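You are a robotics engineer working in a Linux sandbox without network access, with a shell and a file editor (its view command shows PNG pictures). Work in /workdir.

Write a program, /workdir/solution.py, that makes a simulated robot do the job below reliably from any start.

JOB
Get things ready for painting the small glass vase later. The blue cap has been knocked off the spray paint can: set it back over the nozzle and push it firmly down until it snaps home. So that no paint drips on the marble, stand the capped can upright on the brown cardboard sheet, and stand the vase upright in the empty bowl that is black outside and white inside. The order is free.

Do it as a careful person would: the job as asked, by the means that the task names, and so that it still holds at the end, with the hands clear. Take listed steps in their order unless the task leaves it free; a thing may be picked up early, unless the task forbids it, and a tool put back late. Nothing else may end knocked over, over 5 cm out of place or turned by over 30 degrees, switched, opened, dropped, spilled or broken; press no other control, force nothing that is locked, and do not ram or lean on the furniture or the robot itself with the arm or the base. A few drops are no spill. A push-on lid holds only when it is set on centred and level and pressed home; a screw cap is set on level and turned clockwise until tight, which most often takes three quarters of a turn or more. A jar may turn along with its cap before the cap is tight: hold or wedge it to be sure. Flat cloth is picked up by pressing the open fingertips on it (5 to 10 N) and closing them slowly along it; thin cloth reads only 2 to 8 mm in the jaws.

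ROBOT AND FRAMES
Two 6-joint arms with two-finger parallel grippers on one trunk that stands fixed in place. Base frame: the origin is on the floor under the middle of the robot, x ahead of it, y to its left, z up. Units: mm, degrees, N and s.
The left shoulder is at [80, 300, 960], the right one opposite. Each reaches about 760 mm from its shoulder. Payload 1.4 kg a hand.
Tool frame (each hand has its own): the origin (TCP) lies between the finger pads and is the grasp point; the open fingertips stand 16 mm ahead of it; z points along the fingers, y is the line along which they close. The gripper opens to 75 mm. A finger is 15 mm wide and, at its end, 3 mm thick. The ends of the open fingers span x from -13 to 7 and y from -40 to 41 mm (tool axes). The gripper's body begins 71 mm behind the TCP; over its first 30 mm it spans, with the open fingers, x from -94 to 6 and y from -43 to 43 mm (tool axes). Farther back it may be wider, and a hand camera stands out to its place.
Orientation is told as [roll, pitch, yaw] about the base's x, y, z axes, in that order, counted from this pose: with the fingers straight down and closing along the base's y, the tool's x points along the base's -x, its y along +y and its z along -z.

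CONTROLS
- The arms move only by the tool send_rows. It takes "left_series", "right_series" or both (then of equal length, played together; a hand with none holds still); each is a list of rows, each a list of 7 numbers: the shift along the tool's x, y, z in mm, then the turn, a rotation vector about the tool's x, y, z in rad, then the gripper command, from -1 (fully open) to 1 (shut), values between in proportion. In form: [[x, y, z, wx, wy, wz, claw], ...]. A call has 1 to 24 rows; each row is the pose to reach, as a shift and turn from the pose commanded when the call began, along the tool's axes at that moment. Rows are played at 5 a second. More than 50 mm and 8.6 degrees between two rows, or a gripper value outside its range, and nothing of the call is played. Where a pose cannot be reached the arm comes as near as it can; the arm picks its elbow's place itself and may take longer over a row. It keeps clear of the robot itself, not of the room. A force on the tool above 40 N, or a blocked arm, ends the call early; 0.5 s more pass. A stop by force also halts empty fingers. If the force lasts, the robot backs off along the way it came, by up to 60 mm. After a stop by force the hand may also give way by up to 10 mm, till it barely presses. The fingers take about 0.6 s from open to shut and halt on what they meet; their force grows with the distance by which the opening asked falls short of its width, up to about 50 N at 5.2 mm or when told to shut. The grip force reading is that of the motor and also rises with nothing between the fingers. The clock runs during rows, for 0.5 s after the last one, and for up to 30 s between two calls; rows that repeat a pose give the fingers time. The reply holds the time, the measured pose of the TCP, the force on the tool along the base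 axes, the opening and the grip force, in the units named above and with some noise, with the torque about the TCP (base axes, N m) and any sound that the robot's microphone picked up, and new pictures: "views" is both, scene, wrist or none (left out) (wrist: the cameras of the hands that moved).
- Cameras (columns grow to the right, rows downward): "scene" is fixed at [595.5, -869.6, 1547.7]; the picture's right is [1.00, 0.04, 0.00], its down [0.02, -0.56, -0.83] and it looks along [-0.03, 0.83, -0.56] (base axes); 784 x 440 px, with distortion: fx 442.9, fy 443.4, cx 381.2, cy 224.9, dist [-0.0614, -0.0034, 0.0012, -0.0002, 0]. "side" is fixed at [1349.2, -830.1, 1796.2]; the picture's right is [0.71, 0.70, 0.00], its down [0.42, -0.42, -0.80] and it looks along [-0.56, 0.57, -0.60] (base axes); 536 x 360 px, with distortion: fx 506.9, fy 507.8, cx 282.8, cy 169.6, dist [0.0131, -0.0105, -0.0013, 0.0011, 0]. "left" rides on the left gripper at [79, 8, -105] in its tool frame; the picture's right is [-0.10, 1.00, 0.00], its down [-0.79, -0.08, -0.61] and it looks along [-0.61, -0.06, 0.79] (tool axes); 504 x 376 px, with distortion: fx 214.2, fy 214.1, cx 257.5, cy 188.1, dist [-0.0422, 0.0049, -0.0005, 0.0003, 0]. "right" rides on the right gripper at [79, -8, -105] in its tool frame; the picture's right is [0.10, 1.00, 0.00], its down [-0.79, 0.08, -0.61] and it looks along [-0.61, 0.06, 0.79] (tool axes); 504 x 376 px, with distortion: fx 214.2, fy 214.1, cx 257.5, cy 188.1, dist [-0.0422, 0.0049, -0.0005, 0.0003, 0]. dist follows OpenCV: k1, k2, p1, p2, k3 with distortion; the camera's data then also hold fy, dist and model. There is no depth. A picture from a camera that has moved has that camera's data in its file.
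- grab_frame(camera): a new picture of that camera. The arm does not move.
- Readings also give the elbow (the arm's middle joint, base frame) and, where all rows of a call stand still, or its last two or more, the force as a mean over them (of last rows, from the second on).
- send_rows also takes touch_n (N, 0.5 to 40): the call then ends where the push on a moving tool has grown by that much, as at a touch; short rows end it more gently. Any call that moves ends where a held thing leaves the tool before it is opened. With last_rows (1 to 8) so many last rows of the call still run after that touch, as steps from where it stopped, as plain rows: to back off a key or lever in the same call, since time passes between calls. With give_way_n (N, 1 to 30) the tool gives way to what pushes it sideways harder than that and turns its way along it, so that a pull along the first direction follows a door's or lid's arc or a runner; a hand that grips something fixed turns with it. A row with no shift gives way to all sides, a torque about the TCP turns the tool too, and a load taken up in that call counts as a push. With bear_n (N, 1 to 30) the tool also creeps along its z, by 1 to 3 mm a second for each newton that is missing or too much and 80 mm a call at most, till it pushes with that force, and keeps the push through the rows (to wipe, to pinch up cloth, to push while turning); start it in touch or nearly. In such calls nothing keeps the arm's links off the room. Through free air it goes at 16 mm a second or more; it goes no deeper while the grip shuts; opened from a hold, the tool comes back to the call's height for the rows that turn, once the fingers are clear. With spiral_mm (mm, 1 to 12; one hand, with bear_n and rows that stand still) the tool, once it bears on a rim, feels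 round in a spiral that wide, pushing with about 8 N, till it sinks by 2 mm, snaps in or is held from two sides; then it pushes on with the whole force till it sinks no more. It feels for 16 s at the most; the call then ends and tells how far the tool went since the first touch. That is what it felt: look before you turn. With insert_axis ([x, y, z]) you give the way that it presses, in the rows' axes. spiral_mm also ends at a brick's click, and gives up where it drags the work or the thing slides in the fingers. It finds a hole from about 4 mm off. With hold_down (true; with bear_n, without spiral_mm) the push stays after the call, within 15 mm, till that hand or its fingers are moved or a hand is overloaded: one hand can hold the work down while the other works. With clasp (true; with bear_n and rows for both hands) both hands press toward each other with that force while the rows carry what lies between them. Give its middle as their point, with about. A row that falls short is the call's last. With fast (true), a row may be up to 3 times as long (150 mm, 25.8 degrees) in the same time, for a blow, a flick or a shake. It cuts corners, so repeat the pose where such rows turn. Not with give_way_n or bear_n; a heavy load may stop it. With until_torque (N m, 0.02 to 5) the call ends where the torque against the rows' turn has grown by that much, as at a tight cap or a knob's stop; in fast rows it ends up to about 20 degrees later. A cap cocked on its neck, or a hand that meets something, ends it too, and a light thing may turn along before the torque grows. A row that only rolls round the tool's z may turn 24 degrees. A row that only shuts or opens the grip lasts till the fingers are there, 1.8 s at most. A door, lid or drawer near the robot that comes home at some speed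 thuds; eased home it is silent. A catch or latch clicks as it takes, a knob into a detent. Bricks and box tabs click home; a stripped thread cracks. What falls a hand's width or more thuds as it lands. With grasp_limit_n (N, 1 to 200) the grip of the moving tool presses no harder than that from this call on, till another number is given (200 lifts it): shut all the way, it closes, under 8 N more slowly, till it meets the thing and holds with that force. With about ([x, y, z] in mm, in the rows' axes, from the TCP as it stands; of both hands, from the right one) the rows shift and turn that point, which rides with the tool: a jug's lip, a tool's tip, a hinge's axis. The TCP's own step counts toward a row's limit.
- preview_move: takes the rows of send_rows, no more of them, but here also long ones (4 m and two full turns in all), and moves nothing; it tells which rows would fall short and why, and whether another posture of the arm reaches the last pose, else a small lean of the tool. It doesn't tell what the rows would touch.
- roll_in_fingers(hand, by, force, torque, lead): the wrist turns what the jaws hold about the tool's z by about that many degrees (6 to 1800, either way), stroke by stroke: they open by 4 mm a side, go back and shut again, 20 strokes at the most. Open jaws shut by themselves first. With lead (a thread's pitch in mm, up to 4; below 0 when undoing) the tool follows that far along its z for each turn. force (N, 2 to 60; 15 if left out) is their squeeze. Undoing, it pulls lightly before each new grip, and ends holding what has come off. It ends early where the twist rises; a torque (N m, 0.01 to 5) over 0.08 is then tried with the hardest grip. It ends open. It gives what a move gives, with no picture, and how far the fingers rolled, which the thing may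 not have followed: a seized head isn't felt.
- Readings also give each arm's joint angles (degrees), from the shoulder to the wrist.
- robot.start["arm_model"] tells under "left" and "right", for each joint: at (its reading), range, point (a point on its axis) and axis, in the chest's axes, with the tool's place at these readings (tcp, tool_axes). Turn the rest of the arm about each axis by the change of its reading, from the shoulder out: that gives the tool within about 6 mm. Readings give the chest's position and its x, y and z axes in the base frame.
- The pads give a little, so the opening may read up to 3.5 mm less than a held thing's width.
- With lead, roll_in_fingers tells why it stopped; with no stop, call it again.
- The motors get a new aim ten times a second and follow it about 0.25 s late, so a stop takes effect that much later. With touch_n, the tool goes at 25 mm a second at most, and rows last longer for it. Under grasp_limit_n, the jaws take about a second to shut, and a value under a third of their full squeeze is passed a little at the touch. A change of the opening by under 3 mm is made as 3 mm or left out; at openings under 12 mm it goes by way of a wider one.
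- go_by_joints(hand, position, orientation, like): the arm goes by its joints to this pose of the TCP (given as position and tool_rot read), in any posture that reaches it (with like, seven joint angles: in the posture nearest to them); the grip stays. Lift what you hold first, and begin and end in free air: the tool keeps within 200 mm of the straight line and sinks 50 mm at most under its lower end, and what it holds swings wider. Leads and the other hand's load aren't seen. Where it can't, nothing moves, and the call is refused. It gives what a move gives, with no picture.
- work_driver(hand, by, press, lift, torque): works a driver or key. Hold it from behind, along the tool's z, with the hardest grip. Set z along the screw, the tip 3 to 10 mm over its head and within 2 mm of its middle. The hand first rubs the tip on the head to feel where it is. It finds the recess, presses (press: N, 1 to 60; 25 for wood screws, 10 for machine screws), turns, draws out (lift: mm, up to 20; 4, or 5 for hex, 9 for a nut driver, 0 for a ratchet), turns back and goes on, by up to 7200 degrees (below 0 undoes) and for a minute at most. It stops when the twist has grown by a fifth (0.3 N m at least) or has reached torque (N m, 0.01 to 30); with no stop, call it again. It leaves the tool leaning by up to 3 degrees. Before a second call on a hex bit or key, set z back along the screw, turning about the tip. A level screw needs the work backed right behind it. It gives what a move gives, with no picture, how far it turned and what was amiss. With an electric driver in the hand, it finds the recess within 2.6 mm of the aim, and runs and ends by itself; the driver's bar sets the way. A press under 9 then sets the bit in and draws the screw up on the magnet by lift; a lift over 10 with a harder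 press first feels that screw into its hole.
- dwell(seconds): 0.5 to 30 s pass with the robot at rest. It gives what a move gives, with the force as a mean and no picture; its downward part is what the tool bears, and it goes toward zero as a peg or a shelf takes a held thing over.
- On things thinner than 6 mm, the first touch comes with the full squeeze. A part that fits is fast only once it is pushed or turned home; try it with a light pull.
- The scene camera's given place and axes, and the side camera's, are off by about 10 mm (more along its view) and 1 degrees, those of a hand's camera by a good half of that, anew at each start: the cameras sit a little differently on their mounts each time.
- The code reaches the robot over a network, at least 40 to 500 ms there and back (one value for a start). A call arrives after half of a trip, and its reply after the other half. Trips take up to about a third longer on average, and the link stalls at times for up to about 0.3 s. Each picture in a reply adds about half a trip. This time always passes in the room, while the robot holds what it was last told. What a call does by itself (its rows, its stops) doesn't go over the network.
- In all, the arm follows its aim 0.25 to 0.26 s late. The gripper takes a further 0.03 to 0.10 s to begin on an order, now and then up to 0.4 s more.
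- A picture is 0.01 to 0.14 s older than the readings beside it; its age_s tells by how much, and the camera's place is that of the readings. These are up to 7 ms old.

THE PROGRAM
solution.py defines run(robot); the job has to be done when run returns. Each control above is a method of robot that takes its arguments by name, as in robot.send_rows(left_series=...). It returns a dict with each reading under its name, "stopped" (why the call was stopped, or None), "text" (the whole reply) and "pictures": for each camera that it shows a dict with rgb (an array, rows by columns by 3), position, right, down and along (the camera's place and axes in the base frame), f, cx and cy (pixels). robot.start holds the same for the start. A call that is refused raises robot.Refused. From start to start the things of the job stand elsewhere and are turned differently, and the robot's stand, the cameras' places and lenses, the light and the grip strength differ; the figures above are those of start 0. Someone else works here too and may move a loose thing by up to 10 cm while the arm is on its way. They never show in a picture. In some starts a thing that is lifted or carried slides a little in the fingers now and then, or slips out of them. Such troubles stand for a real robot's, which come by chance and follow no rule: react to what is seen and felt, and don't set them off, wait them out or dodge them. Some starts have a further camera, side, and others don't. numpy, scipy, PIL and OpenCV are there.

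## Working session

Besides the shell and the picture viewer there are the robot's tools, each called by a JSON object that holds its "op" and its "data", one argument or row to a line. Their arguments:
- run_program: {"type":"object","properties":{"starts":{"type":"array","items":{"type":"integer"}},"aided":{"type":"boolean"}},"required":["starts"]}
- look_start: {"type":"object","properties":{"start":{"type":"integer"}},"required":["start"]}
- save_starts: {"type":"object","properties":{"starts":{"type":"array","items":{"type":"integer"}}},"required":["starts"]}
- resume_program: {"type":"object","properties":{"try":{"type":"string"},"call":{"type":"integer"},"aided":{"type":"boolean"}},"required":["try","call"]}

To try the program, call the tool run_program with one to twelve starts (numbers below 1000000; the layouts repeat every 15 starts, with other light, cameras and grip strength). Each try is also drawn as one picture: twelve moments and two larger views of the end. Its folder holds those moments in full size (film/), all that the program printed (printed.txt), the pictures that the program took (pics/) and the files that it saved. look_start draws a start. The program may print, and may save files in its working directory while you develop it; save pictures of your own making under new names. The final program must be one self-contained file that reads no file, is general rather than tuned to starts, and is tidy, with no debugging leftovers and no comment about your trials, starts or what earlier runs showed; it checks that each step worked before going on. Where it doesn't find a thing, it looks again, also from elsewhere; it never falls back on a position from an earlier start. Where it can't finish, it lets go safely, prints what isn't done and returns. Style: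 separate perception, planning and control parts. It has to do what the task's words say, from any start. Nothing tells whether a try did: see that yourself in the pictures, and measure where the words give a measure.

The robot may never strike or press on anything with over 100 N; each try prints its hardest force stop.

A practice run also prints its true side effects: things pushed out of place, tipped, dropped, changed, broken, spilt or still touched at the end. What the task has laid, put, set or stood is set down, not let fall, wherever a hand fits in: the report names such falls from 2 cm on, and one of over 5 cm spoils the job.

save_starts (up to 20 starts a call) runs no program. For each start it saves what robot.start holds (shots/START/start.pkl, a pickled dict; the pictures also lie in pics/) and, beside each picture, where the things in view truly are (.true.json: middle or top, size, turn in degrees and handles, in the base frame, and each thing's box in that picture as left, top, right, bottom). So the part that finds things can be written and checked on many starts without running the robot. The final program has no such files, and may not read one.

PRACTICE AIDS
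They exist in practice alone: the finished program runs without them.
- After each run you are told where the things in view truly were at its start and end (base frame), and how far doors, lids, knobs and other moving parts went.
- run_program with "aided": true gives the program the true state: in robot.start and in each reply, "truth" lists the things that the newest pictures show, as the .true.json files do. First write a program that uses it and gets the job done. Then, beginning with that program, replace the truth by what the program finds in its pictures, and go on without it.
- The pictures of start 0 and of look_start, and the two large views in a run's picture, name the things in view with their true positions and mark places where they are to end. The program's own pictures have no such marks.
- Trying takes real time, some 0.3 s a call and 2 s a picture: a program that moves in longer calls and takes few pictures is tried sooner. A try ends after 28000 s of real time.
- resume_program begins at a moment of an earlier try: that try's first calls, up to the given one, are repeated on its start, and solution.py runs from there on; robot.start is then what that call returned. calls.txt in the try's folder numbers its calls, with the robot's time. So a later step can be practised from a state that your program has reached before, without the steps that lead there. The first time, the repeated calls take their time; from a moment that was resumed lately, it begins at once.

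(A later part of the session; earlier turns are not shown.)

```bash
cd /workdir/dev; wc -l p*_*.py; cat p0_head.py
```

```text
  191 p0_head.py
  542 p1_see.py
   62 p2_cal.py
  165 p2_scene.py
  324 p3_plan.py
  167 p4_ctl.py
  534 p5_job.py
 1985 total
"""Cap the spray can, stand it on the cardboard sheet and stand the glass vase in the bowl.

The parts, in order: geometry, perception, planning, control and the job itself.
Units are mm, degrees, N and s; places are in the robot's base frame.
"""
from collections import namedtuple
from functools import cached_property, partial
from itertools import product

import cv2
import numpy as np
from scipy.ndimage import gaussian_filter1d
from scipy.optimize import least_squares
from scipy.spatial.transform import Rotation

# ======================================================================================
# Geometry
# ======================================================================================

HANDS = ("left", "right")
UP = np.array([0.0, 0.0, 1.0])
FINGERS_DOWN = np.diag([-1.0, 1.0, -1.0])
MIRROR = np.diag([1.0, -1.0, 1.0])

Pose = namedtuple("Pose", "p R")


def unit(v):
    return v / (np.linalg.norm(v, axis=-1, keepdims=True) + 1e-12)


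def turn(rotation_vector):
    return Rotation.from_rotvec(rotation_vector).as_matrix()


def turn_of(matrix):
    return Rotation.from_matrix(matrix).as_rotvec()


def euler(axes, angles):
    return Rotation.from_euler(axes, angles, degrees=True).as_matrix()


def heading(azimuth):
    return np.array([np.cos(np.radians(azimuth)), np.sin(np.radians(azimuth)), 0.0])


def leaning(angles, spacing):
    """Directions at each of the angles from the vertical, all round and about `spacing` degrees apart."""
    return np.array([np.cos(angle) * UP + np.sin(angle) * heading(azimuth) for angle in np.radians(angles)
                     for azimuth in np.linspace(0, 360, 1 + int(360 * np.sin(angle) / spacing), endpoint=False)])


def tool_axes(azimuth, pitch, roll=0):
    """The fingers raised from straight down by `pitch` towards `azimuth`; without roll the jaws are level."""
    return euler("ZYZ", [azimuth, -pitch, -roll]) @ FINGERS_DOWN


def righting(axis):
    """The smallest turn that makes `axis` point up."""
    w = np.cross(axis, UP)
    return turn(unit(w) * np.arctan2(np.linalg.norm(w, axis=-1, keepdims=True), axis[..., 2:]))


def axes_along(axis):
    """Axes whose z is `axis`, for one direction or a stack of them."""
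    return np.swapaxes(righting(axis), -1, -2)


def lean(pose):
    return np.degrees(np.arccos(np.clip(pose.R[2, 2], -1, 1)))


def is_fallen(pose):
    return lean(pose) > 15


def gap(a, b):
    """Distance as seen from above."""
    return np.hypot(a[0] - b[0], a[1] - b[1])


def compose(outer, inner):
    return Pose(outer.p + outer.R @ inner.p, outer.R @ inner.R)


def relative(frame, pose):
    return Pose((pose.p - frame.p) @ frame.R, frame.R.T @ pose.R)


def between(a, b, share):
    return Pose(a.p + share * (b.p - a.p), turn(share * turn_of(b.R @ a.R.T)) @ a.R)


def shifted(pose, by):
    return Pose(pose.p + by, pose.R)


def angle_between(a, b):
    return np.degrees(np.linalg.norm(turn_of(a.R.T @ b.R)))


def standing(x, y, z):
    return Pose(np.array([x, y, z], float), np.eye(3))


def on_axis(pose, height):
    return pose.p + height * pose.R[..., 2]


def upright(pose, height):
    """The upright pose that shares the point at `height` on its z axis with `pose`."""
    return standing(*(on_axis(pose, height) - height * UP))


def azimuth_of(direction):
    return np.degrees(np.arctan2(direction[1], direction[0]))


def box(*spans):
    """A grid of points; each span is (first, last, count)."""
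    return np.stack(np.meshgrid(*(np.linspace(*span) for span in spans)), -1).reshape(-1, len(spans))


class Linkage:
    """One arm's kinematics; the left arm is the mirror image of the right."""

    BASE = np.array([60.0, -300.0, 960.0])
    SHOULDER, UPPER_ARM, FOREARM, WRIST, FOREARM_BEND = 20.0, 264.0, 252.3, 74.0, 13.76
    TCP = np.array([43.9, 0.0, 166.2])
    LOW = np.array([-90.0, -55.0, 30.0, -88.0, 2.0, -118.0])  # the elbow stays well bent
    HIGH = np.array([90.0, 118.0, 160.0, 88.0, 178.0, 118.0])
    ELBOW_RESERVE = np.array([0, 0, 4, 0, 0, 0])
    STIFFNESS = np.array([80.0, 80.0, 80.0, 10.0, 10.0, 10.0])  # N m per rad

    def __init__(self, hand):
        self.flip = MIRROR if hand == "left" else np.eye(3)
        self.base = self.flip @ self.BASE

    def forward(self, q):
        upper, fore = np.radians([q[1], q[1] + q[2] - self.FOREARM_BEND])
        reach = self.SHOULDER + self.UPPER_ARM * np.sin(upper) + self.FOREARM * np.sin(fore)
        rise = self.UPPER_ARM * np.cos(upper) + self.FOREARM * np.cos(fore)
        wrist = euler("ZY", [q[0], q[1] + q[2] + q[3] - 180])
        R = wrist @ euler("XZ", [90 - q[4], -q[5]]) @ FINGERS_DOWN
        p = self.BASE + reach * heading(q[0]) + rise * UP - self.WRIST * wrist[:, 2] + R @ self.TCP
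        return Pose(self.flip @ p, self.flip @ R @ self.flip)

    def inverse(self, pose, least_elbow=FOREARM_BEND):
        """Joint angles for a pose; beyond the arm's length, those for a nearer one at the same height."""
        R = self.flip @ pose.R @ self.flip
        centre = self.flip @ pose.p - R @ self.TCP - self.BASE
        yaw = np.degrees(np.arctan2(centre[1], centre[0]))
        in_plane = euler("z", -yaw) @ R @ FINGERS_DOWN
        pitch, swing, roll = Rotation.from_matrix(in_plane).as_euler("YXZ", degrees=True)
        x = np.hypot(*centre[:2]) - self.SHOULDER + self.WRIST * np.sin(np.radians(pitch))
        z = centre[2] + self.WRIST * np.cos(np.radians(pitch))
        a, b = self.UPPER_ARM, self.FOREARM
        longest_squared = a * a + b * b + 2 * a * b * np.cos(np.radians(least_elbow - self.FOREARM_BEND))
        x = min(x, np.sqrt(max(0, longest_squared - z * z)))
        bend = np.arccos(np.clip((x * x + z * z - a * a - b * b) / (2 * a * b), -1, 1))
        shoulder = np.degrees(np.arctan2(x, z) - np.arctan2(b * np.sin(bend), a + b * np.cos(bend)))
        elbow = np.degrees(bend) + self.FOREARM_BEND
        return np.array([yaw, shoulder, elbow, pitch + 180 - shoulder - elbow, 90 - swing, -roll])

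    def slack(self, q):
        """Degrees left to the nearest end of a joint's range; negative beyond it."""
        return min((q - self.LOW).min(), (self.HIGH - q).min())

    def limited(self, q):
        """The nearest angles that the joints can take."""
        return np.clip(q, self.LOW + 0.7 - self.ELBOW_RESERVE, self.HIGH - 0.7)

    def give(self, q, point, force):
        """Degrees by which the soft joints yield to `force` on `point` (tool frame)."""
        places = [pose.p + pose.R @ point for pose in map(self.forward, q + 0.01 * np.eye(7, 6))]
        levers = (np.array(places[:6]) - places[6]) / np.radians(0.01) / 1000
        return np.degrees(levers @ force / self.STIFFNESS)

    def true_pose(self, read, error):
        """Where the tool is, given its reading and the arm's error (6 joint offsets, 3 shifts)."""
        return shifted(self.forward(self.inverse(read) + error[:6]), error[6:])

    def joints_for(self, pose, error, least_elbow):
        """What the joints read when the tool truly is at `pose`."""
        return self.inverse(shifted(pose, -error[6:]), least_elbow) - error[:6]


LINKAGE = {hand: Linkage(hand) for hand in HANDS}
```

```bash
cd /workdir/dev; cat p1_see.py
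```

```text
# ======================================================================================
# Perception: pictures, shapes, and fitting the one to the other
# ======================================================================================

BLUE, BRIGHT, DARK, BROWN, ANY = range(5)  # what lies on the inner side of an edge
COLOUR_MIX = np.array([[-3, 0, 3], [1, 1, 1], [-1, -1, -1], [2.5, 2, -3], [0, 0, 0]]) / 3


def sample(image, uv):
    """Interpolated values of an image at an array of pixel positions."""
    flat = uv.reshape(-1, 2).astype(np.float32)
    padded = np.concatenate([flat, np.zeros((-len(flat) % 1024 + 1024, 2), np.float32)])
    values = cv2.remap(image, padded.reshape(-1, 1024, 2), None, cv2.INTER_LINEAR,
                       borderMode=cv2.BORDER_REPLICATE)
    return values.reshape(len(padded), -1)[:len(flat)].reshape(uv.shape[:-1] + image.shape[2:])


class View:
    """A picture with its lens and the pose of its camera (axes: right, down, along)."""

    def __init__(self, camera, picture, read=None):
        self.camera = camera
        self.rgb = np.asarray(picture["rgb"], np.float32)
        self.size = np.array(self.rgb.shape[1::-1])
        self.focal = np.array([picture["f"], picture.get("fy", picture["f"])])
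        self.centre = np.array([picture["cx"], picture["cy"]])
        self.lens = np.array(picture.get("dist", np.zeros(5)), float)
        axes = np.array([picture["right"], picture["down"], picture["along"]], float).T
        self.stated = Pose(np.array(picture["position"], float), turn(turn_of(axes)))
        self.pose = self.stated
        self.read = read  # a hand camera's tool pose, as the arm read it
        self.gripper = None  # inverse depth of the hand's own gripper in its picture

    def project(self, points, pose=None):
        eye, axes = pose or self.pose
        local = (points - eye) @ axes
        depth = np.maximum(local[..., 2], 1e-3)
        x, y = np.clip(local[..., 0] / depth, -2, 2), np.clip(local[..., 1] / depth, -2, 2)
        k1, k2, p1, p2, k3 = self.lens
        r2 = x * x + y * y
        radial = 1 + r2 * (k1 + r2 * (k2 + r2 * k3))
        bent = [x * radial + 2 * p1 * x * y + p2 * (r2 + 2 * x * x),
                y * radial + 2 * p2 * x * y + p1 * (r2 + 2 * y * y)]
        return np.stack(bent, -1) * self.focal + self.centre

    def shows(self, points, uv):
        """Which points are inside the picture and not behind the hand's own gripper."""
        inside = ((uv > 3) & (uv < self.size - 4)).all(-1)
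        if self.gripper is None:
            return inside
        return inside & ((points - self.pose.p) @ self.pose.R[:, 2] * sample(self.gripper, uv) < 1)

    def pixels_per_mm(self, point):
        return self.focal[0] / max((point - self.pose.p) @ self.pose.R[:, 2], 80.0)

    @cached_property
    def colours(self):
        """For each colour an image that steps by about 1 at its edges, and where it shows."""
        r, g, b = np.moveaxis(cv2.GaussianBlur(self.rgb, (0, 0), 0.8), -1, 0)
        cool = (b - r) / (b + r + 20)
        pale = np.minimum(np.minimum(r, g), b)
        brown = (np.clip((-cool - 0.03) / 0.08, 0, 1) * np.clip((cool + 0.36) / 0.06, 0, 1)
                 * np.clip((g - 65) / 25, 0, 1) * (g > 0.7 * r))
        return {BLUE: (cool / 0.2, cool > 0.13),
                BRIGHT: (np.log(pale + 15) / 0.6, (pale > 70) & (abs(cool) < 0.16)),
                BROWN: (brown, brown > 0.5)}

    @cached_property
    def saturation(self):
        smooth = cv2.GaussianBlur(self.rgb, (0, 0), 2)
        return np.ptp(smooth, axis=-1) / (smooth.max(-1) + 20)

    def grain(self, blur):
        """The direction of lines at each pixel, as cosine and sine of twice their normal's angle."""
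        smooth = cv2.GaussianBlur(self.rgb, (0, 0), 0.6)
        gx, gy = (cv2.Scharr(smooth, -1, *order) / 32 for order in ((1, 0), (0, 1)))
        xx, yy, xy = (cv2.GaussianBlur(v.mean(-1), (0, 0), 0.7) for v in (gx * gx, gy * gy, gx * gy))
        direction = np.stack([xx - yy, 2 * xy], -1) / (xx + yy + 6)[..., None]
        return cv2.GaussianBlur(direction, (0, 0), blur)


class Lathe:
    """The edges that a round thing shows: side outlines, and circles about its z axis."""

    SIDE, CORNER, PAINT, RIM = range(4)

    def __init__(self, spacing):
        self.spacing, self.rows = spacing, []

    def side(self, z0, r0, z1, r1, colour):
        slope = np.arctan2(r0 - r1, z1 - z0)
        count = max(1, round(np.hypot(z1 - z0, r1 - r0) / self.spacing))
        for t in (np.arange(count) + 0.5) / count:
            for sign in (-1, 1):
                self.rows.append((self.SIDE, z0 + t * (z1 - z0), r0 + t * (r1 - r0), sign,
                                  slope, slope, slope, colour))
        return self

    def circle(self, kind, z, r, outward, colour, below=0.0, above=0.0):
        """`outward`, `below` and `above`: slopes of the edge's outer side and of the walls there."""
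        count = round(2 * np.pi * r / self.spacing)
        for angle in (np.arange(count) + 0.5) / count * 2 * np.pi:
            self.rows.append((kind, z, r, angle, below, above, outward, colour))
        return self

    def body(self, profile, colour, foot=True, top=True):
        """The outline of a profile of (height, radius) pairs, with or without its two ends."""
        z, r = np.array(profile, float).T
        slopes = np.arctan2(-np.diff(r), np.diff(z))
        slopes = np.r_[-np.pi / 2 if foot else slopes[0], slopes, np.pi / 2 if top else slopes[-1]]
        for i, (below, above) in enumerate(zip(slopes, slopes[1:])):
            if above > below:
                self.circle(self.CORNER, z[i], r[i], (below + above) / 2, colour, below, above)
            if i:
                self.side(z[i - 1], r[i - 1], z[i], r[i], colour)
        return self

    def band(self, z0, z1, r, colour):
        self.circle(self.PAINT, z0, r, -np.pi / 2, colour).circle(self.PAINT, z1, r, np.pi / 2, colour)
        return self.side(z0 + 1, r, z1 - 1, r, colour)

    @cached_property
    def columns(self):
        return np.array(self.rows).T

    @cached_property
    def colour(self):
        return self.columns[7].astype(int)

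    def outline(self, eye):
        """Points, tangents, outward directions and visibility of the edges, for one or many eyes."""
        kind, z, r, angle, below, above, outward, _ = self.columns
        distance, height = np.hypot(eye[..., :1], eye[..., 1:2]) + 1e-6, eye[..., 2:] - z
        is_side = kind == self.SIDE
        grazing = (r - np.tan(below * is_side) * height) / distance
        angle = np.where(is_side, angle * np.arccos(np.clip(grazing, -1, 1)), angle)
        across, length = distance * np.cos(angle) - r, np.hypot(distance, height)
        lower, upper = ((np.cos(s) * across + np.sin(s) * height) / length for s in (below, above))
        seen = np.select([is_side, kind == self.CORNER, kind == self.PAINT],
                         [abs(grazing) < 1, lower * upper < 0, lower > 0.12], True)
        angle = angle + np.arctan2(eye[..., 1:2], eye[..., :1])
        radial = np.stack([np.cos(angle), np.sin(angle), np.zeros_like(angle)], -1)
        upward = UP * np.cos(below)[:, None] - radial * np.sin(below)[:, None]
        return (radial * r[:, None] + UP * z[:, None],
                np.where(is_side[:, None], upward, np.cross(UP, radial)),
                radial * np.cos(outward)[:, None] + UP * np.sin(outward)[:, None], seen)


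class Bellied(Lathe):
    """A round thing whose belly hides the edges that lie behind it."""

    def outline(self, eye):
        points, tangents, outward, seen = super().outline(eye)
        ray, to_belly = unit(points - eye[..., None, :]), BELLY_HEIGHT * UP - points
        along = (to_belly * ray).sum(-1)
        return points, tangents, outward, seen & ((along > 0) | ((to_belly ** 2).sum(-1) - along ** 2 > 30 ** 2))


class Pinched:
    """The edges of a shape that is pressed narrower along its y axis."""

    def __init__(self, shape, share):
        self.shape, self.scale, self.colour = shape, np.array([1, share, 1]), shape.colour

    def outline(self, eye):
        points, tangents, outward, seen = self.shape.outline(eye / self.scale)
        return points * self.scale, tangents * self.scale, outward / self.scale, seen


class Ball:
    """The outline of a ball about the origin."""

    def __init__(self, radius, count, colour):
        self.radius, self.colour = radius, np.full(count, colour)
        self.angles = np.arange(count)[:, None] * 2 * np.pi / count

    def outline(self, eye):
        eye = eye[..., None, :]
        toward, level = unit(eye), unit(np.cross(UP, eye))
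        ring = level * np.cos(self.angles) + np.cross(toward, level) * np.sin(self.angles)
        near = np.minimum(self.radius / np.linalg.norm(eye, axis=-1, keepdims=True), 1)
        outward = near * toward + np.sqrt(1 - near ** 2) * ring
        return self.radius * outward, np.cross(toward, ring), outward, np.ones(outward.shape[:-1], bool)


class Wire:
    """The edges of a thing whose outline is a fixed set of lines, with its outside to their right."""

    def __init__(self, lines, eye, colour, spacing):
        points, tangents = [], []
        for line in map(np.array, lines):
            for a, b in zip(line, line[1:]):
                count = max(1, int(np.linalg.norm(b - a) / spacing))
                points += [a + (b - a) * (k + 0.5) / count for k in range(count)]
                tangents += [b - a] * count
        self.points, self.tangents = np.array(points), np.array(tangents)
        self.outward = np.cross(self.points - eye, self.tangents)
        self.colour = np.full(len(points), colour)

    def outline(self, eye):
        return self.points, self.tangents, self.outward, np.ones(len(self.points), bool)


class Thing:
    """A thing of the job: its bulk as (height, radius) pairs, its colour, and its edges, coarse and fine.

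    `anchors` are heights at which it shows that colour.
    """

    def __init__(self, name, profile, colour, anchors, coarse, fine):
        self.name, self.colour, self.anchors, self.coarse, self.fine = name, colour, anchors, coarse, fine
        self.profile = np.array(profile, float).T
        self.height, self.radius = self.profile.max(1)

    def distance(self, pose, points):
        """How far points lie outside the thing when it is at a pose; negative inside."""
        x, y, z = np.moveaxis((points - pose.p) @ pose.R, -1, 0)
        out = np.array([np.hypot(x, y) - np.interp(z, *self.profile), np.maximum(z - self.height, -z)])
        return np.hypot(*out.clip(0)) + out.max(0).clip(max=0)


CAN_RADIUS, CAN_BANDS = 32.87, ((7.9, 25.0), (128.5, 148.1))
CAP_SEAT = 155.5  # height of the cap's edge on the can
BOWL_FLOOR = 8.0
CAP_PROFILE = ((0, 33.75), (42.5, 32.55), (46.2, 30.4))
VASE_PROFILE = ((0, 21), (10, 31.5), (33, 34.7), (58, 26), (78, 13.9), (105, 14.8), (116, 18.9))
BELLY, BELLY_HEIGHT = Ball(35.5, 24, ANY), 33.0  # the belly's middle is that high however the vase rests
LIP_HEIGHT = 114.0
LYING = 100  # the lean of the vase on its side
BOWL_RIM = (68.0, 73.9)
SHEET_SIZE = np.array([360.0, 300.0, 3.5])
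COUNTER_HEIGHT = 910.0


def can_edges(spacing, label=False):
    shape = Lathe(spacing)
    for band in CAN_BANDS:
        shape.band(*band, CAN_RADIUS, BLUE)
    if label:
        shape.side(CAN_BANDS[0][1] + 3, CAN_RADIUS, CAN_BANDS[1][0] - 3, CAN_RADIUS, ANY)
    return shape


def capped_edges(spacing, label=False):
    profile = np.array(CAP_PROFILE) + (CAP_SEAT, 0)
    shape = can_edges(spacing, label).circle(Lathe.PAINT, *profile[0], -np.pi / 2, BLUE)
    return shape.body(profile, BLUE, foot=False)


def vase_edges(spacing, foot=True):
    shape = Bellied(spacing).body(VASE_PROFILE[0 if foot else 2:], ANY, foot, top=False)
    return shape.circle(Lathe.RIM, *VASE_PROFILE[-1], 0, ANY)


def sheet_edges(spacing):
    corners = np.array([(1, 1), (-1, 1), (-1, -1), (1, -1), (1, 1)]) * SHEET_SIZE[:2] / 2
    return Wire([np.c_[corners, np.full(5, SHEET_SIZE[2])]], 1e4 * UP, BROWN, spacing)


def finger_lines(hand, opening):
    """The outline of the fingers and of the slide in front of them, in the tool frame."""
    finger = [(-37.3, 1.2, -22.8), (-5.5, -0.2, 13), (7.3, 0.5, 15.2), (7.3, 2.9, 12.1), (7.3, 7.2, -13.3)]
    shift = np.array([0, opening / 2, 0])
    plain = (np.array(finger + [(7.3, 24.9, -55.3), (7.3, 25.1, -63), (-18.5, 25.1, -63)]) + shift) @ MIRROR
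    sliding = np.array(finger + [(6.9, 23.2, -51.1), (5.2, 24.5, -71)])[::-1] + shift
    slide = np.array([(7.4, -3, -65.1), (7.4, -25, -65.1)]) + shift
    lines = [plain, sliding, slide]
    return lines if hand == "left" else [line[::-1] @ MIRROR for line in lines]


CAN = Thing("can", ((0, 33), (192, 33)), BLUE, (16, 138), can_edges(8), can_edges(2, label=True))
CAP = Thing("cap", CAP_PROFILE, BLUE, (23,), *(Lathe(s).body(CAP_PROFILE, BLUE) for s in (7, 2)))
CAPPED = Thing("capped can", ((0, 34), (201.7, 34)), BLUE, (16, 138, 180),
               capped_edges(8), capped_edges(2, label=True))
BOWL = Thing("bowl", ((0, 55), (30, 70), (68, 75)), BRIGHT, (68,),
             *(Lathe(s).circle(Lathe.RIM, *BOWL_RIM, 0, BRIGHT) for s in (12, 4)))
VASE = Thing("vase", VASE_PROFILE, ANY, (), vase_edges(6), vase_edges(3))
SHEET = Thing("sheet", ((0, 180), (4, 180)), BROWN, (), sheet_edges(25), sheet_edges(8))

Fit = namedtuple("Fit", "pose support points pixels normals weights")


def edge_normals(view, points, tangents, outward):
    """Unit normals, in the picture, of edges given in space; they point away from the thing."""
    normal = np.cross(points - view.pose.p, tangents)
    normal = normal * np.sign((normal * outward).sum(-1, keepdims=True))
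    return unit(normal @ view.pose.R[:, :2])


def nearest_edges(view, uv, normals, colour, scatter):
    """How far along each normal the likeliest edge lies, and how strong it is."""
    span = 2.5 * scatter + 2
    steps = np.arange(-span, span + 0.01, 0.5)
    line, sideways = uv[:, None] + steps[:, None] * normals[:, None], normals[:, None, ::-1] * [1, -1]
    profile = sum(sample(view.rgb, line + k * sideways) for k in (-0.7, 0, 0.7)) / 3
    drop = -2 * gaussian_filter1d(profile, 1.4, axis=1, order=1, mode="nearest")
    drop = np.where((colour == ANY)[:, None], np.sqrt((drop ** 2).mean(-1)),
                    (drop * COLOUR_MIX[colour][:, None]).sum(-1))
    before, here, after = drop[:, :-2], drop[:, 1:-1], drop[:, 2:]
    merit = here * ((here > before) & (here >= after) & (here > 0))
    merit *= np.exp(-0.5 * (steps[1:-1] / (1.5 * scatter)) ** 2)
    pick = np.arange(len(uv)), merit.argmax(1)
    bend = np.minimum(before[pick] - 2 * here[pick] + after[pick], -1e-6)
    offset = steps[1:-1][pick[1]] + np.clip(0.25 * (before[pick] - after[pick]) / bend, -0.5, 0.5)
    return offset, np.where(merit[pick] > 0, here[pick], 0)


def fit_pose(view, shape, guess, shift, tilt, pivot=np.zeros(3), scatters=(3, 2, 1.5, 1, 0.7, 0.7),
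             start=None):
    """Move a shape till its edges lie on the picture's.

    `shift` (mm) and `tilt` (degrees, about `pivot`) tell how well `guess` is known. The support of
    the result is the share of the edges in view that were found.
    """
    prior = np.diag(np.r_[np.broadcast_to(shift, 3), np.radians(np.broadcast_to(tilt, 3))] ** -2.0)
    p, R = start or guess
    for scatter in scatters:
        local, tangents, outward, seen = shape.outline((view.pose.p - p) @ R)
        points = local @ R.T + p
        uv = view.project(points)
        shown = seen & view.shows(points, uv)
        if shown.sum() < max(10, 0.3 * seen.sum()):
            return None
        points, uv = points[shown], uv[shown]
        normals = edge_normals(view, points, tangents[shown] @ R.T, outward[shown] @ R.T)
        offset, strength = nearest_edges(view, uv, normals, shape.colour[shown], scatter)
        centre = p + R @ pivot
        by_shift = np.stack([((view.project(points + 0.1 * e) - uv) * normals).sum(-1) / 0.1
                             for e in np.eye(3)], -1)
        jacobian = np.c_[by_shift, np.cross(points - centre, by_shift)]
        strayed = np.r_[centre - guess.p - guess.R @ pivot, turn_of(R @ guess.R.T)]
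        miss = offset
        for _ in range(3):
            weights = strength ** 2 / (strength ** 2 + 36) / (1 + (miss / scatter) ** 2) ** 2
            weighted = jacobian.T * weights / max(scatter, 1) ** 2
            step = np.linalg.solve(weighted @ jacobian + prior, weighted @ offset - prior @ strayed)
            miss = offset - jacobian @ step
        R = turn(step[3:]) @ R
        p = centre + step[:3] - R @ pivot
    found = (abs(miss) < 1) & (strength > 4)
    return Fit(Pose(p, R), found.mean(), local[shown][found],
               (uv + offset[:, None] * normals)[found], normals[found], weights[found])


def outline_scores(view, shape, places, step, axes=np.eye(3)):
    """How well the picture shows a shape's outline at each place: about 0 for not, up to 1."""
    colour = shape.colour[0]
    blur = max(0.5, 0.5 * step * view.pixels_per_mm(places.mean(0)))
    image = view.grain(blur) if colour == ANY else view.colours[colour][0]
    axes = np.broadcast_to(axes, (len(places), 3, 3))
    scores = []
    for chunk in np.array_split(np.arange(len(places)), 1 + len(places) // 1500):
        origin, inverse = places[chunk, None], np.swapaxes(axes[chunk], 1, 2)
        local, tangents, outward, seen = shape.outline(((view.pose.p - origin) @ axes[chunk])[:, 0])
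        points = local @ inverse + origin
        uv = view.project(points)
        normals = edge_normals(view, points, tangents @ inverse, outward @ inverse)
        if colour == ANY:
            nx, ny = np.moveaxis(normals, -1, 0)
            match = (sample(image, uv) * np.stack([nx * nx - ny * ny, 2 * nx * ny], -1)).sum(-1)
        else:
            across = (1.2 + blur) * normals
            match = np.clip(sample(image, uv - across) - sample(image, uv + across), -1, 1)
        shown = seen & view.shows(points, uv)
        scores.append((match * shown).sum(-1) / np.maximum(shown.sum(-1), 0.7 * seen.sum(-1) + 1))
    return np.concatenate(scores)


def lattice(low, high, step, heights):
    """Places `step` apart between two corners (x, y), at each of the heights."""
    xs, ys = (np.arange(a, b + step / 2, step) for a, b in zip(low, high))
    return np.stack(np.meshgrid(xs, ys, heights, indexing="ij"), -1).reshape(-1, 3)


def peaks(places, scores, count, apart):
    """Indices of the best places, no two of them closer than `apart`."""
    scores, best = scores.copy(), []
    while len(best) < count and scores.max() > 0:
        best.append(scores.argmax())
        scores[np.linalg.norm(places - places[best[-1]], axis=1) < apart] = 0
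    return best


def find_coloured(view, thing, low, high, level, doubt):
    """The best fit of an upright can, cap or bowl in an area, or None.

    `doubt` is how many degrees the camera's pose may be off.
    """
    middle = np.r_[(np.array(low) + high) / 2, level]
    slack = np.radians(doubt) * np.linalg.norm(middle - view.pose.p)
    heights = level + np.linspace(-1, 1, 1 + 2 * int(slack / 12 + 0.3))[::-1] * slack * (slack > 8.4)
    step = np.clip(2.5 / view.pixels_per_mm(middle), 4, 7)
    places = lattice(low, high, step, heights)
    mask = view.colours[thing.colour][1].astype(np.float32)
    front = unit((view.pose.p - places) * [1, 1, 0]) * thing.radius * (thing is not BOWL)
    places = places[np.any([sample(mask, view.project(places + front + z * UP)) > 0.5
                            for z in thing.anchors], axis=0)]
    guesses = [middle]
    if len(places):
        scores = outline_scores(view, thing.coarse, places, step)
        guesses += [places[i] for i in peaks(places, scores, 4, 15) if scores[i] > 0.4]
    fits = [fit_pose(view, thing.fine, standing(*guess), (15, 15, 2 + slack / 2), 0.3 + doubt / 2,
                     pivot=UP * thing.height / 2) for guess in guesses]
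    best = max(filter(None, fits), key=lambda fit: fit.support, default=None)
    return best if best and best.support > 0.55 else None


def fit_cap(view, shape, expected, pivot, drops):
    """The best fit of a cap that may be tilted, or lower than expected by one of the `drops`."""
    point = on_axis(expected, pivot)
    starts = [shifted(expected, -drop * UP) for drop in drops]
    starts += [Pose(point - pivot * axes[:, 2], axes) for axes in axes_along(leaning((14, 28), 25)) @ expected.R]
    best = None
    for start in starts:
        fit = fit_pose(view, shape, start, 8, 6, pivot * UP, CLOSING_IN)
        if fit and fit.support > (best.support + 0.03 if best else 0):
            best = fit
    return best


def on_level(view, pose, height, level):
    """The pose, slid along the line of sight to its point at `height` till it stands on a level."""
    ray = on_axis(pose, height) - view.pose.p
    return shifted(pose, ray * (level - pose.p[2]) / ray[2])


def glass_scores(views, shape, places, step, axes=np.eye(3)):
    """How well the views that take in each place show a shape there; strong colour counts against clear glass."""
    bellies = places + BELLY_HEIGHT * axes[..., 2] * (shape is not BELLY)
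    total = count = tint = 0
    for view in views:
        uv = view.project(bellies)
        shown = view.shows(bellies, uv)
        total = total + outline_scores(view, shape, places, step, axes)
        count, tint = count + shown, tint + shown * sample(view.saturation, uv)
    return total / (count + 1) * (1 + 1 / len(views)) - np.maximum(0, tint / (count + 1) - 0.3)


def refine_glass(views, shape, guess, pivot, doubt, turn_doubt):
    """The pose near a guess at which the views best show the resting vase, and its score.

    The point at height `pivot` is known within `doubt` mm, a fallen vase's direction within `turn_doubt` degrees.
    """
    axis, fallen = guess.R[:, 2], is_fallen(guess)
    aside = unit(np.cross(UP, axis))
    propped = fallen and lean(guess) < LYING - 5
    spread = np.array([doubt, doubt, 4 * fallen, np.radians(turn_doubt) * fallen, np.radians(turn_doubt) * propped])
    steps = box(*[(-1, 1, 3) if width else (0, 0, 1) for width in spread]) * (1, 1, 1, 0.02, 0.02)
    strayed = np.zeros(5)
    for step in (4, 4, 3, 2, 2, 1, 1):
        trials = strayed + step * steps
        axes = axes_along(unit(axis + trials[:, 3:] @ [aside, np.cross(axis, aside)]))
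        places = on_axis(guess, pivot) + trials[:, :3] - pivot * axes[..., 2]
        scores = glass_scores(views, shape, places, step, axes)
        best = np.argmax(scores - 0.02 * ((trials / (spread + 1e-9)) ** 2).sum(-1))
        strayed = trials[best]
    return Pose(places[best], axes[best]), scores[best]


def find_glass(views, shape, places, can_rest=None):
    """The vase's likeliest pose with its belly over one of the places, and its score.

    It is taken to stand, unless `can_rest` is given to tell which of a stack of fallen poses it could keep.
    """
    bellies = places + BELLY_HEIGHT * UP
    bellies = bellies[peaks(bellies, glass_scores(views, BELLY, bellies, 6), 8, 20) or [0]]
    options = []
    for leans, handicap in (((0,), 0), ((LYING,), 0.02), ((35, 50, 65, 80), 0.04))[:3 if can_rest else 1]:
        turns = axes_along(leaning(leans, 12))
        axes, middles = np.tile(turns, (len(bellies), 1, 1)), np.repeat(bellies, len(turns), 0)
        feet = middles - BELLY_HEIGHT * axes[..., 2]
        if handicap:
            kept = can_rest(Pose(feet, axes))
            feet, axes, middles = feet[kept], axes[kept], middles[kept]
        if len(feet):
            scores = glass_scores(views, VASE.coarse, feet, 6, axes)
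            for i in peaks(middles + 30 * axes[..., 2], scores, 3, 20) or [0]:
                pose, score = refine_glass(views, shape, Pose(feet[i], axes[i]), BELLY_HEIGHT, 15, 12)
                options.append((score - handicap, pose, score))
    return max(options, key=lambda option: option[0])[1:]


def match_glass(view, expected, doubts, pivot=0, tilts=(0,)):
    """The likeliest pose of the vase near an expected one, and its score.

    `doubts` (mm) are along the line of sight, across it and upward. It may also have swung by one
    of the `tilts`, to or from the camera, about the point at height `pivot`.
    """
    ahead = unit((expected.p - view.pose.p) * [1, 1, 0])
    aside = np.cross(UP, ahead)
    shares = box((-1.6, 1.6, 13), (-1.6, 1.6, 1 + 2 * round(1.6 * doubts[1])), (-1.6, 1.6, 9))
    options = []
    for tilt in tilts:
        axes = turn(np.radians(tilt) * aside) @ expected.R
        places = expected.p + pivot * (expected.R - axes)[:, 2] + shares * doubts @ np.array([ahead, aside, UP])
        scores = outline_scores(view, VASE.fine, places, 1, axes)
        odds = scores - 0.03 * ((shares ** 2).sum(-1) + min(4, (tilt / 6) ** 2))
        best = odds.argmax()
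        options.append((odds[best], Pose(places[best], axes), scores[best]))
    return max(options, key=lambda option: option[0])[1:]


def find_sheet(views, low, high, level):
    """The cardboard's pose, with its x axis along the long side, or None."""
    places = lattice(low, high, 10, [level])
    inner = lattice((-100, -100), (100, 100), 50, [0])
    share = [sample(view.colours[BROWN][0], view.project(places[:, None] + inner)).mean(-1)
             for view in views]
    places = places[np.max(share, axis=0) > 0.7]
    if not len(places):
        return None
    turns = [euler("z", angle) for angle in range(0, 180, 4)]
    scores = np.array([sum(outline_scores(view, SHEET.coarse, places, 10, axes) for view in views)
                       for axes in turns])
    which, where = np.unravel_index(scores.argmax(), scores.shape)
    guess = Pose(places[where], turns[which])
    fits = [fit_pose(view, SHEET.fine, guess, (10, 10, 2), (0.4, 0.4, 3)) for view in views]
    best = max(filter(None, fits), key=lambda fit: len(fit.points), default=None)
    return best.pose if best and best.support > 0.4 else None


def find_mount(view, hand, opening):
    """A hand camera's true pose in the tool frame, from the fingers in its picture, or None."""
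    stated = view.pose = relative(view.read, view.stated)
    fingers = Wire(finger_lines(hand, opening), stated.p, DARK, 2.5)
    fits = [fit_pose(view, fingers, standing(0, 0, 0), 10, 0.6, stated.p, (12, 8, 6, 4, 3, 2, 1.5, 1, 1),
                     start=standing(*(depth * stated.R[:, 2]))) for depth in (-12, 0, 12)]
    best = max(filter(None, fits), key=lambda fit: fit.support, default=None)
    return relative(best.pose, stated) if best and best.support > 0.75 else None


def gripper_mask(view, hand, mount, opening):
    """For each pixel of a hand's picture, the inverse of the depth beyond which its gripper hides things."""
    mask = np.zeros(view.rgb.shape[:2], np.float32)
    body = np.array([(7, -45, -65), (7, 45, -65), (7, 45, -100), (-90, 45, -100), (-90, -45, -100),
                     (7, -45, -100)], float)
    for part, depth in zip(finger_lines(hand, opening)[:2] + [body], (150, 150, 70)):
        corners = np.round(view.project(part, mount)).astype(np.int32)
        cv2.fillConvexPoly(mask, cv2.convexHull(corners), 1 / depth)
    return cv2.dilate(mask, np.ones((5, 5), np.uint8))
```

```bash
cd /workdir/dev; cat p2_cal.py p2_scene.py
```

```text
# ======================================================================================
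# Perception: the scene as a whole
# ======================================================================================

Sighting = namedtuple("Sighting", "view thing fit")
Calibration = namedtuple("Calibration", "errors level places")

LANDMARKS = (CAN, CAP, BOWL)
ARM_DOUBT = np.array([0.6, 0.6, 0.6, 2.5, 2.5, 2.5, 12, 5, 4])  # joints (degrees), base (mm)
FIXED_DOUBT = np.array([10, 10, 10, 1, 1, 1.0])  # a fixed camera's place (mm) and axes (degrees)


def camera_pose(view, errors, mounts):
    """The true pose of the camera that took a view, given the errors of arms and fixed cameras."""
    error = errors[view.camera]
    if view.camera in HANDS:
        return compose(LINKAGE[view.camera].true_pose(view.read, error), mounts[view.camera])
    return Pose(view.stated.p + error[:3], turn(np.radians(error[3:])) @ view.stated.R)


def agreeing(sightings):
    """Of the sightings of one thing, the best supported group that puts it in about one place."""
    groups = [[b for b in sightings if gap(a.fit.pose.p, b.fit.pose.p) < 70] for a in sightings]
    return max(groups, key=lambda group: sum(s.fit.support ** 3 for s in group), default=[])


def calibrate(sightings, cameras, mounts):
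    """Find the errors of arms and cameras that make all views agree on where the landmarks stand."""
    doubts = [ARM_DOUBT if camera in HANDS else FIXED_DOUBT for camera in cameras]
    cuts = np.cumsum([len(d) for d in doubts] + [1])
    groups = {thing: agreeing([s for s in sightings if s.thing is thing]) for thing in LANDMARKS}
    things = [thing for thing in groups if groups[thing]]
    kept = [s for thing in things for s in groups[thing]]
    first = np.r_[np.zeros(cuts[-2]), COUNTER_HEIGHT,
                  np.ravel([np.median([s.fit.pose.p[:2] for s in groups[t]], axis=0) for t in things])]
    doubt = np.concatenate(doubts + [[5], np.full(2 * len(things), 300)])

    def unpack(x):
        *errors, (level,), places = np.split(x, cuts)
        return Calibration(dict(zip(cameras, errors)), level,
                           {t: np.r_[xy, level] for t, xy in zip(things, places.reshape(-1, 2))})

    def misses(x):
        errors, _, places = unpack(x)
        poses = {id(s.view): s.view for s in kept}
        poses = {key: camera_pose(view, errors, mounts) for key, view in poses.items()}
        return [((view.project(fit.points + places[thing], poses[id(view)]) - fit.pixels)
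                 * fit.normals).sum(-1) for view, thing, fit in kept]

    def residuals(x):
        return np.concatenate([m * 7 / np.sqrt(len(m)) for m in misses(x)] + [(x - first) / doubt])

    x = first
    while kept:
        x = least_squares(residuals, x, loss="soft_l1", x_scale=doubt.clip(0, 10), ftol=1e-4).x
        spread = [np.sqrt((m ** 2).mean()) for m in misses(x)]
        if max(spread) < 1.2:
            break
        del kept[int(np.argmax(spread))]
    return unpack(x), kept


class Scene:
    """What is known of the room: the errors of arms and cameras, and where the things stand."""

    AREA = (330, -600), (880, 450)
    SEATS = {CAN: CAP_SEAT, BOWL: BOWL_FLOOR, SHEET: SHEET_SIZE[2]}

    def __init__(self, link):
        self.link = link
        self.fixed = [camera for camera in link.readings["pictures"] if camera not in HANDS]
        self.errors = {camera: np.zeros(9 if camera in HANDS else 6) for camera in (*HANDS, *self.fixed)}
        self.mounts, self.poses, self.level = {}, {}, COUNTER_HEIGHT
        self.stands = []  # places at which things have stood on the counter
        self.lost = {}  # the places near which things were last lost from sight or from the hand

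    def view(self, camera):
        view = self.link.view(camera)
        view.pose = camera_pose(view, self.errors, self.mounts)
        if camera in HANDS:
            view.gripper = gripper_mask(view, camera, self.mounts[camera], self.link.opening(camera))
        return view

    def learn_mount(self, hand):
        """Find how a hand's camera sits; tells whether the fingers showed well enough."""
        view = self.link.view(hand)
        mount = find_mount(view, hand, self.link.opening(hand))
        self.mounts[hand] = mount or relative(view.read, view.stated)
        return mount is not None

    def calibrate(self, views):
        sightings = [Sighting(view, thing, fit) for view in views for thing in LANDMARKS
                     if (fit := find_coloured(view, thing, *self.AREA, COUNTER_HEIGHT,
                                              5 if view.camera in HANDS else 1.5))]
        (errors, self.level, places), _ = calibrate(sightings, list(self.errors), self.mounts)
        self.errors.update(errors)
        self.poses = {thing: standing(*place) for thing, place in places.items()}
        self.stands = list(places.values())
        for view in views:
            view.pose = camera_pose(view, self.errors, self.mounts)

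    def lose(self, thing):
        if thing in self.poses:
            self.lost[thing] = self.poses.pop(thing).p

    def search(self, thing, views, within=320):
        """Look for a thing all over the counter; tells whether it was found.

        The vase, once it has been lost, may have fallen; it is then looked for `within` mm of that place.
        """
        area = self.AREA
        if thing is SHEET:
            pose = find_sheet(views, *area, self.level)
        elif thing is VASE:
            if VASE in self.lost:
                area = np.clip(self.lost[VASE][:2] + [[-within], [within]], *area)
            pose, score = find_glass(views, VASE.fine, self.open_places(*area, self.level),
                                     self.can_rest if VASE in self.lost else None)
            pose = pose if score > 0.3 else None
        else:
            group = agreeing([Sighting(view, thing, fit) for view in views
                              if (fit := find_coloured(view, thing, *area, self.level, 1))
                              and self.room(fit.pose.p, thing) > thing.radius / 2])
            pose = standing(*np.median([s.fit.pose.p for s in group], axis=0)) if len(group) > 1 else None
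        self.poses.pop(thing, None)
        if pose:
            self.poses[thing] = pose
            self.stands += [pose.p] * (not is_fallen(pose))
        return pose is not None

    def sight(self, thing, view, within=130):
        """Where one picture shows a thing, near its last place, or None."""
        last = self.poses[thing]
        area = last.p[:2] - within, last.p[:2] + within, self.level if thing is BOWL else last.p[2]
        if thing is SHEET:
            return find_sheet([view], *area)
        if thing is VASE and is_fallen(last):
            pose, score = refine_glass([view], VASE.fine, last, VASE.height / 2, 8, 5)
            return pose if score > 0.25 else None
        if thing is VASE:
            pose, score = match_glass(view, last, (10, 10, 4))
            rival, better = find_glass([view], VASE.fine, self.open_places(*area))
            return pose if score > 0.3 and (better < score + 0.07 or gap(rival.p, pose.p) < 15) else None
        fit = find_coloured(view, thing, *area, 0.7)
        pose = fit and upright(fit.pose, thing.height / 2)
        return on_level(view, pose, thing.height, area[2]) if pose and view.camera in self.fixed else pose

    def spot(self, thing, view, within=130):
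        """Find a thing again near its last place; gives how far it has moved, or None."""
        last, pose = self.poses[thing], self.sight(thing, view, within)
        self.poses[thing] = pose or last
        return pose and gap(pose.p, last.p)

    def seat(self, base):
        """The place that a thing takes on the can, in the bowl or on the sheet."""
        return self.poses[base].p + self.SEATS[base] * UP

    def others(self, *things):
        """The things that stand up from the counter, apart from the named ones, with their poses."""
        return {thing: pose for thing, pose in self.poses.items() if thing not in (SHEET, *things)}

    def room(self, places, thing):
        """How far it is from places on the counter to the nearest of the other things."""
        column = places[..., None, :] + np.outer((10, 35, 60), UP)
        return np.min([other.distance(pose, column).min(-1) for other, pose in self.others(thing).items()]
                      + [np.full(places.shape[:-1], np.inf)], axis=0)

    def ground(self):
        """Two corners of an area that surely is counter, as things have stood all round it."""
        return np.min(self.stands, axis=0)[:2] - (25, 0), np.max(self.stands, axis=0)[:2] + (0, 50)

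    def open_places(self, low, high, level):
        """The places in an area at which the vase could be."""
        places = lattice(low, high, 5, [level])
        return places[self.room(places, VASE) > 18]

    def can_rest(self, poses):
        """Which of a stack of poses the fallen vase could keep: flat and free, or with its neck against something."""
        free = np.full(len(poses.p), np.inf)
        for (other, pose), (height, radius) in product(self.others(VASE).items(), VASE_PROFILE[3:]):
            free = np.minimum(free, other.distance(pose, on_axis(poses, height)) - radius)
        return (free > -15) & ((poses.R[:, 2, 2] < 0) | (free < 12))

    def in_hand(self, thing, view, expected, height):
        """The pose of a thing that is held at `height`, or None if the picture does not show it."""
        if thing is VASE:
            pose, score = match_glass(view, expected, (4, 1, 6), LIP_HEIGHT, range(-32, 33, 4))
            slid = abs(pose.p[2] - expected.p[2]) > 5 or angle_between(pose, expected) > 5
            return None if score < 0.4 else pose if slid else expected
        shapes = [thing.fine]
        if thing is CAP:
            shapes.append(Pinched(CAP.fine, (self.link.opening(view.camera) + 0.8) / (2 * CAP.radius - 2)))
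        fits = [fit_pose(view, shape, expected, 8, 5, height * UP, (5, 4, 3, 2, 1.5, 1, 0.7, 0.7),
                         start=shifted(expected, -slid * UP)) for shape in shapes for slid in (0, 8, 16, 24)]
        best = max(filter(None, fits), key=lambda fit: fit.support, default=None)
        return best.pose if best and best.support > 0.5 else None

    def cap_on_can(self, view):
        """Look for the cap on top of the can; tells whether it sits there about level and centred."""
        self.poses.pop(CAP, None)
        if self.spot(CAN, view, 40) is None:
            return False
        seat = standing(*self.seat(CAN))
        fits = [fit_pose(view, CAP.fine, seat, 8, 10, 23 * UP, (5, 4, 3, 2, 1.5, 1, 0.7, 0.7),
                         start=shifted(seat, rise * UP)) for rise in (0, 10)]
        best = max(filter(None, fits), key=lambda fit: fit.support, default=None)
        if not best or best.support < 0.6:
            return False
        self.poses[CAP] = upright(best.pose, 23)
        return np.linalg.norm(best.pose.p - seat.p) < 8 and lean(best.pose) < 10

    def join_cap(self):
        self.poses.pop(CAP)
        self.poses[CAPPED] = self.poses.pop(CAN)

    def part_cap(self):
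        self.poses[CAN] = self.poses.pop(CAPPED)
        self.poses[CAP] = standing(*self.seat(CAN))

    def vase_in_bowl(self, views):
        """Whether the views show the vase standing upright in the bowl."""
        floor = self.seat(BOWL)
        places = lattice(floor[:2] - 25, floor[:2] + 25, 5, floor[2:])
        pose, score = find_glass(views, vase_edges(3, foot=False), places)
        if score > 0.25:
            self.poses[VASE] = pose
        return score > 0.25
```

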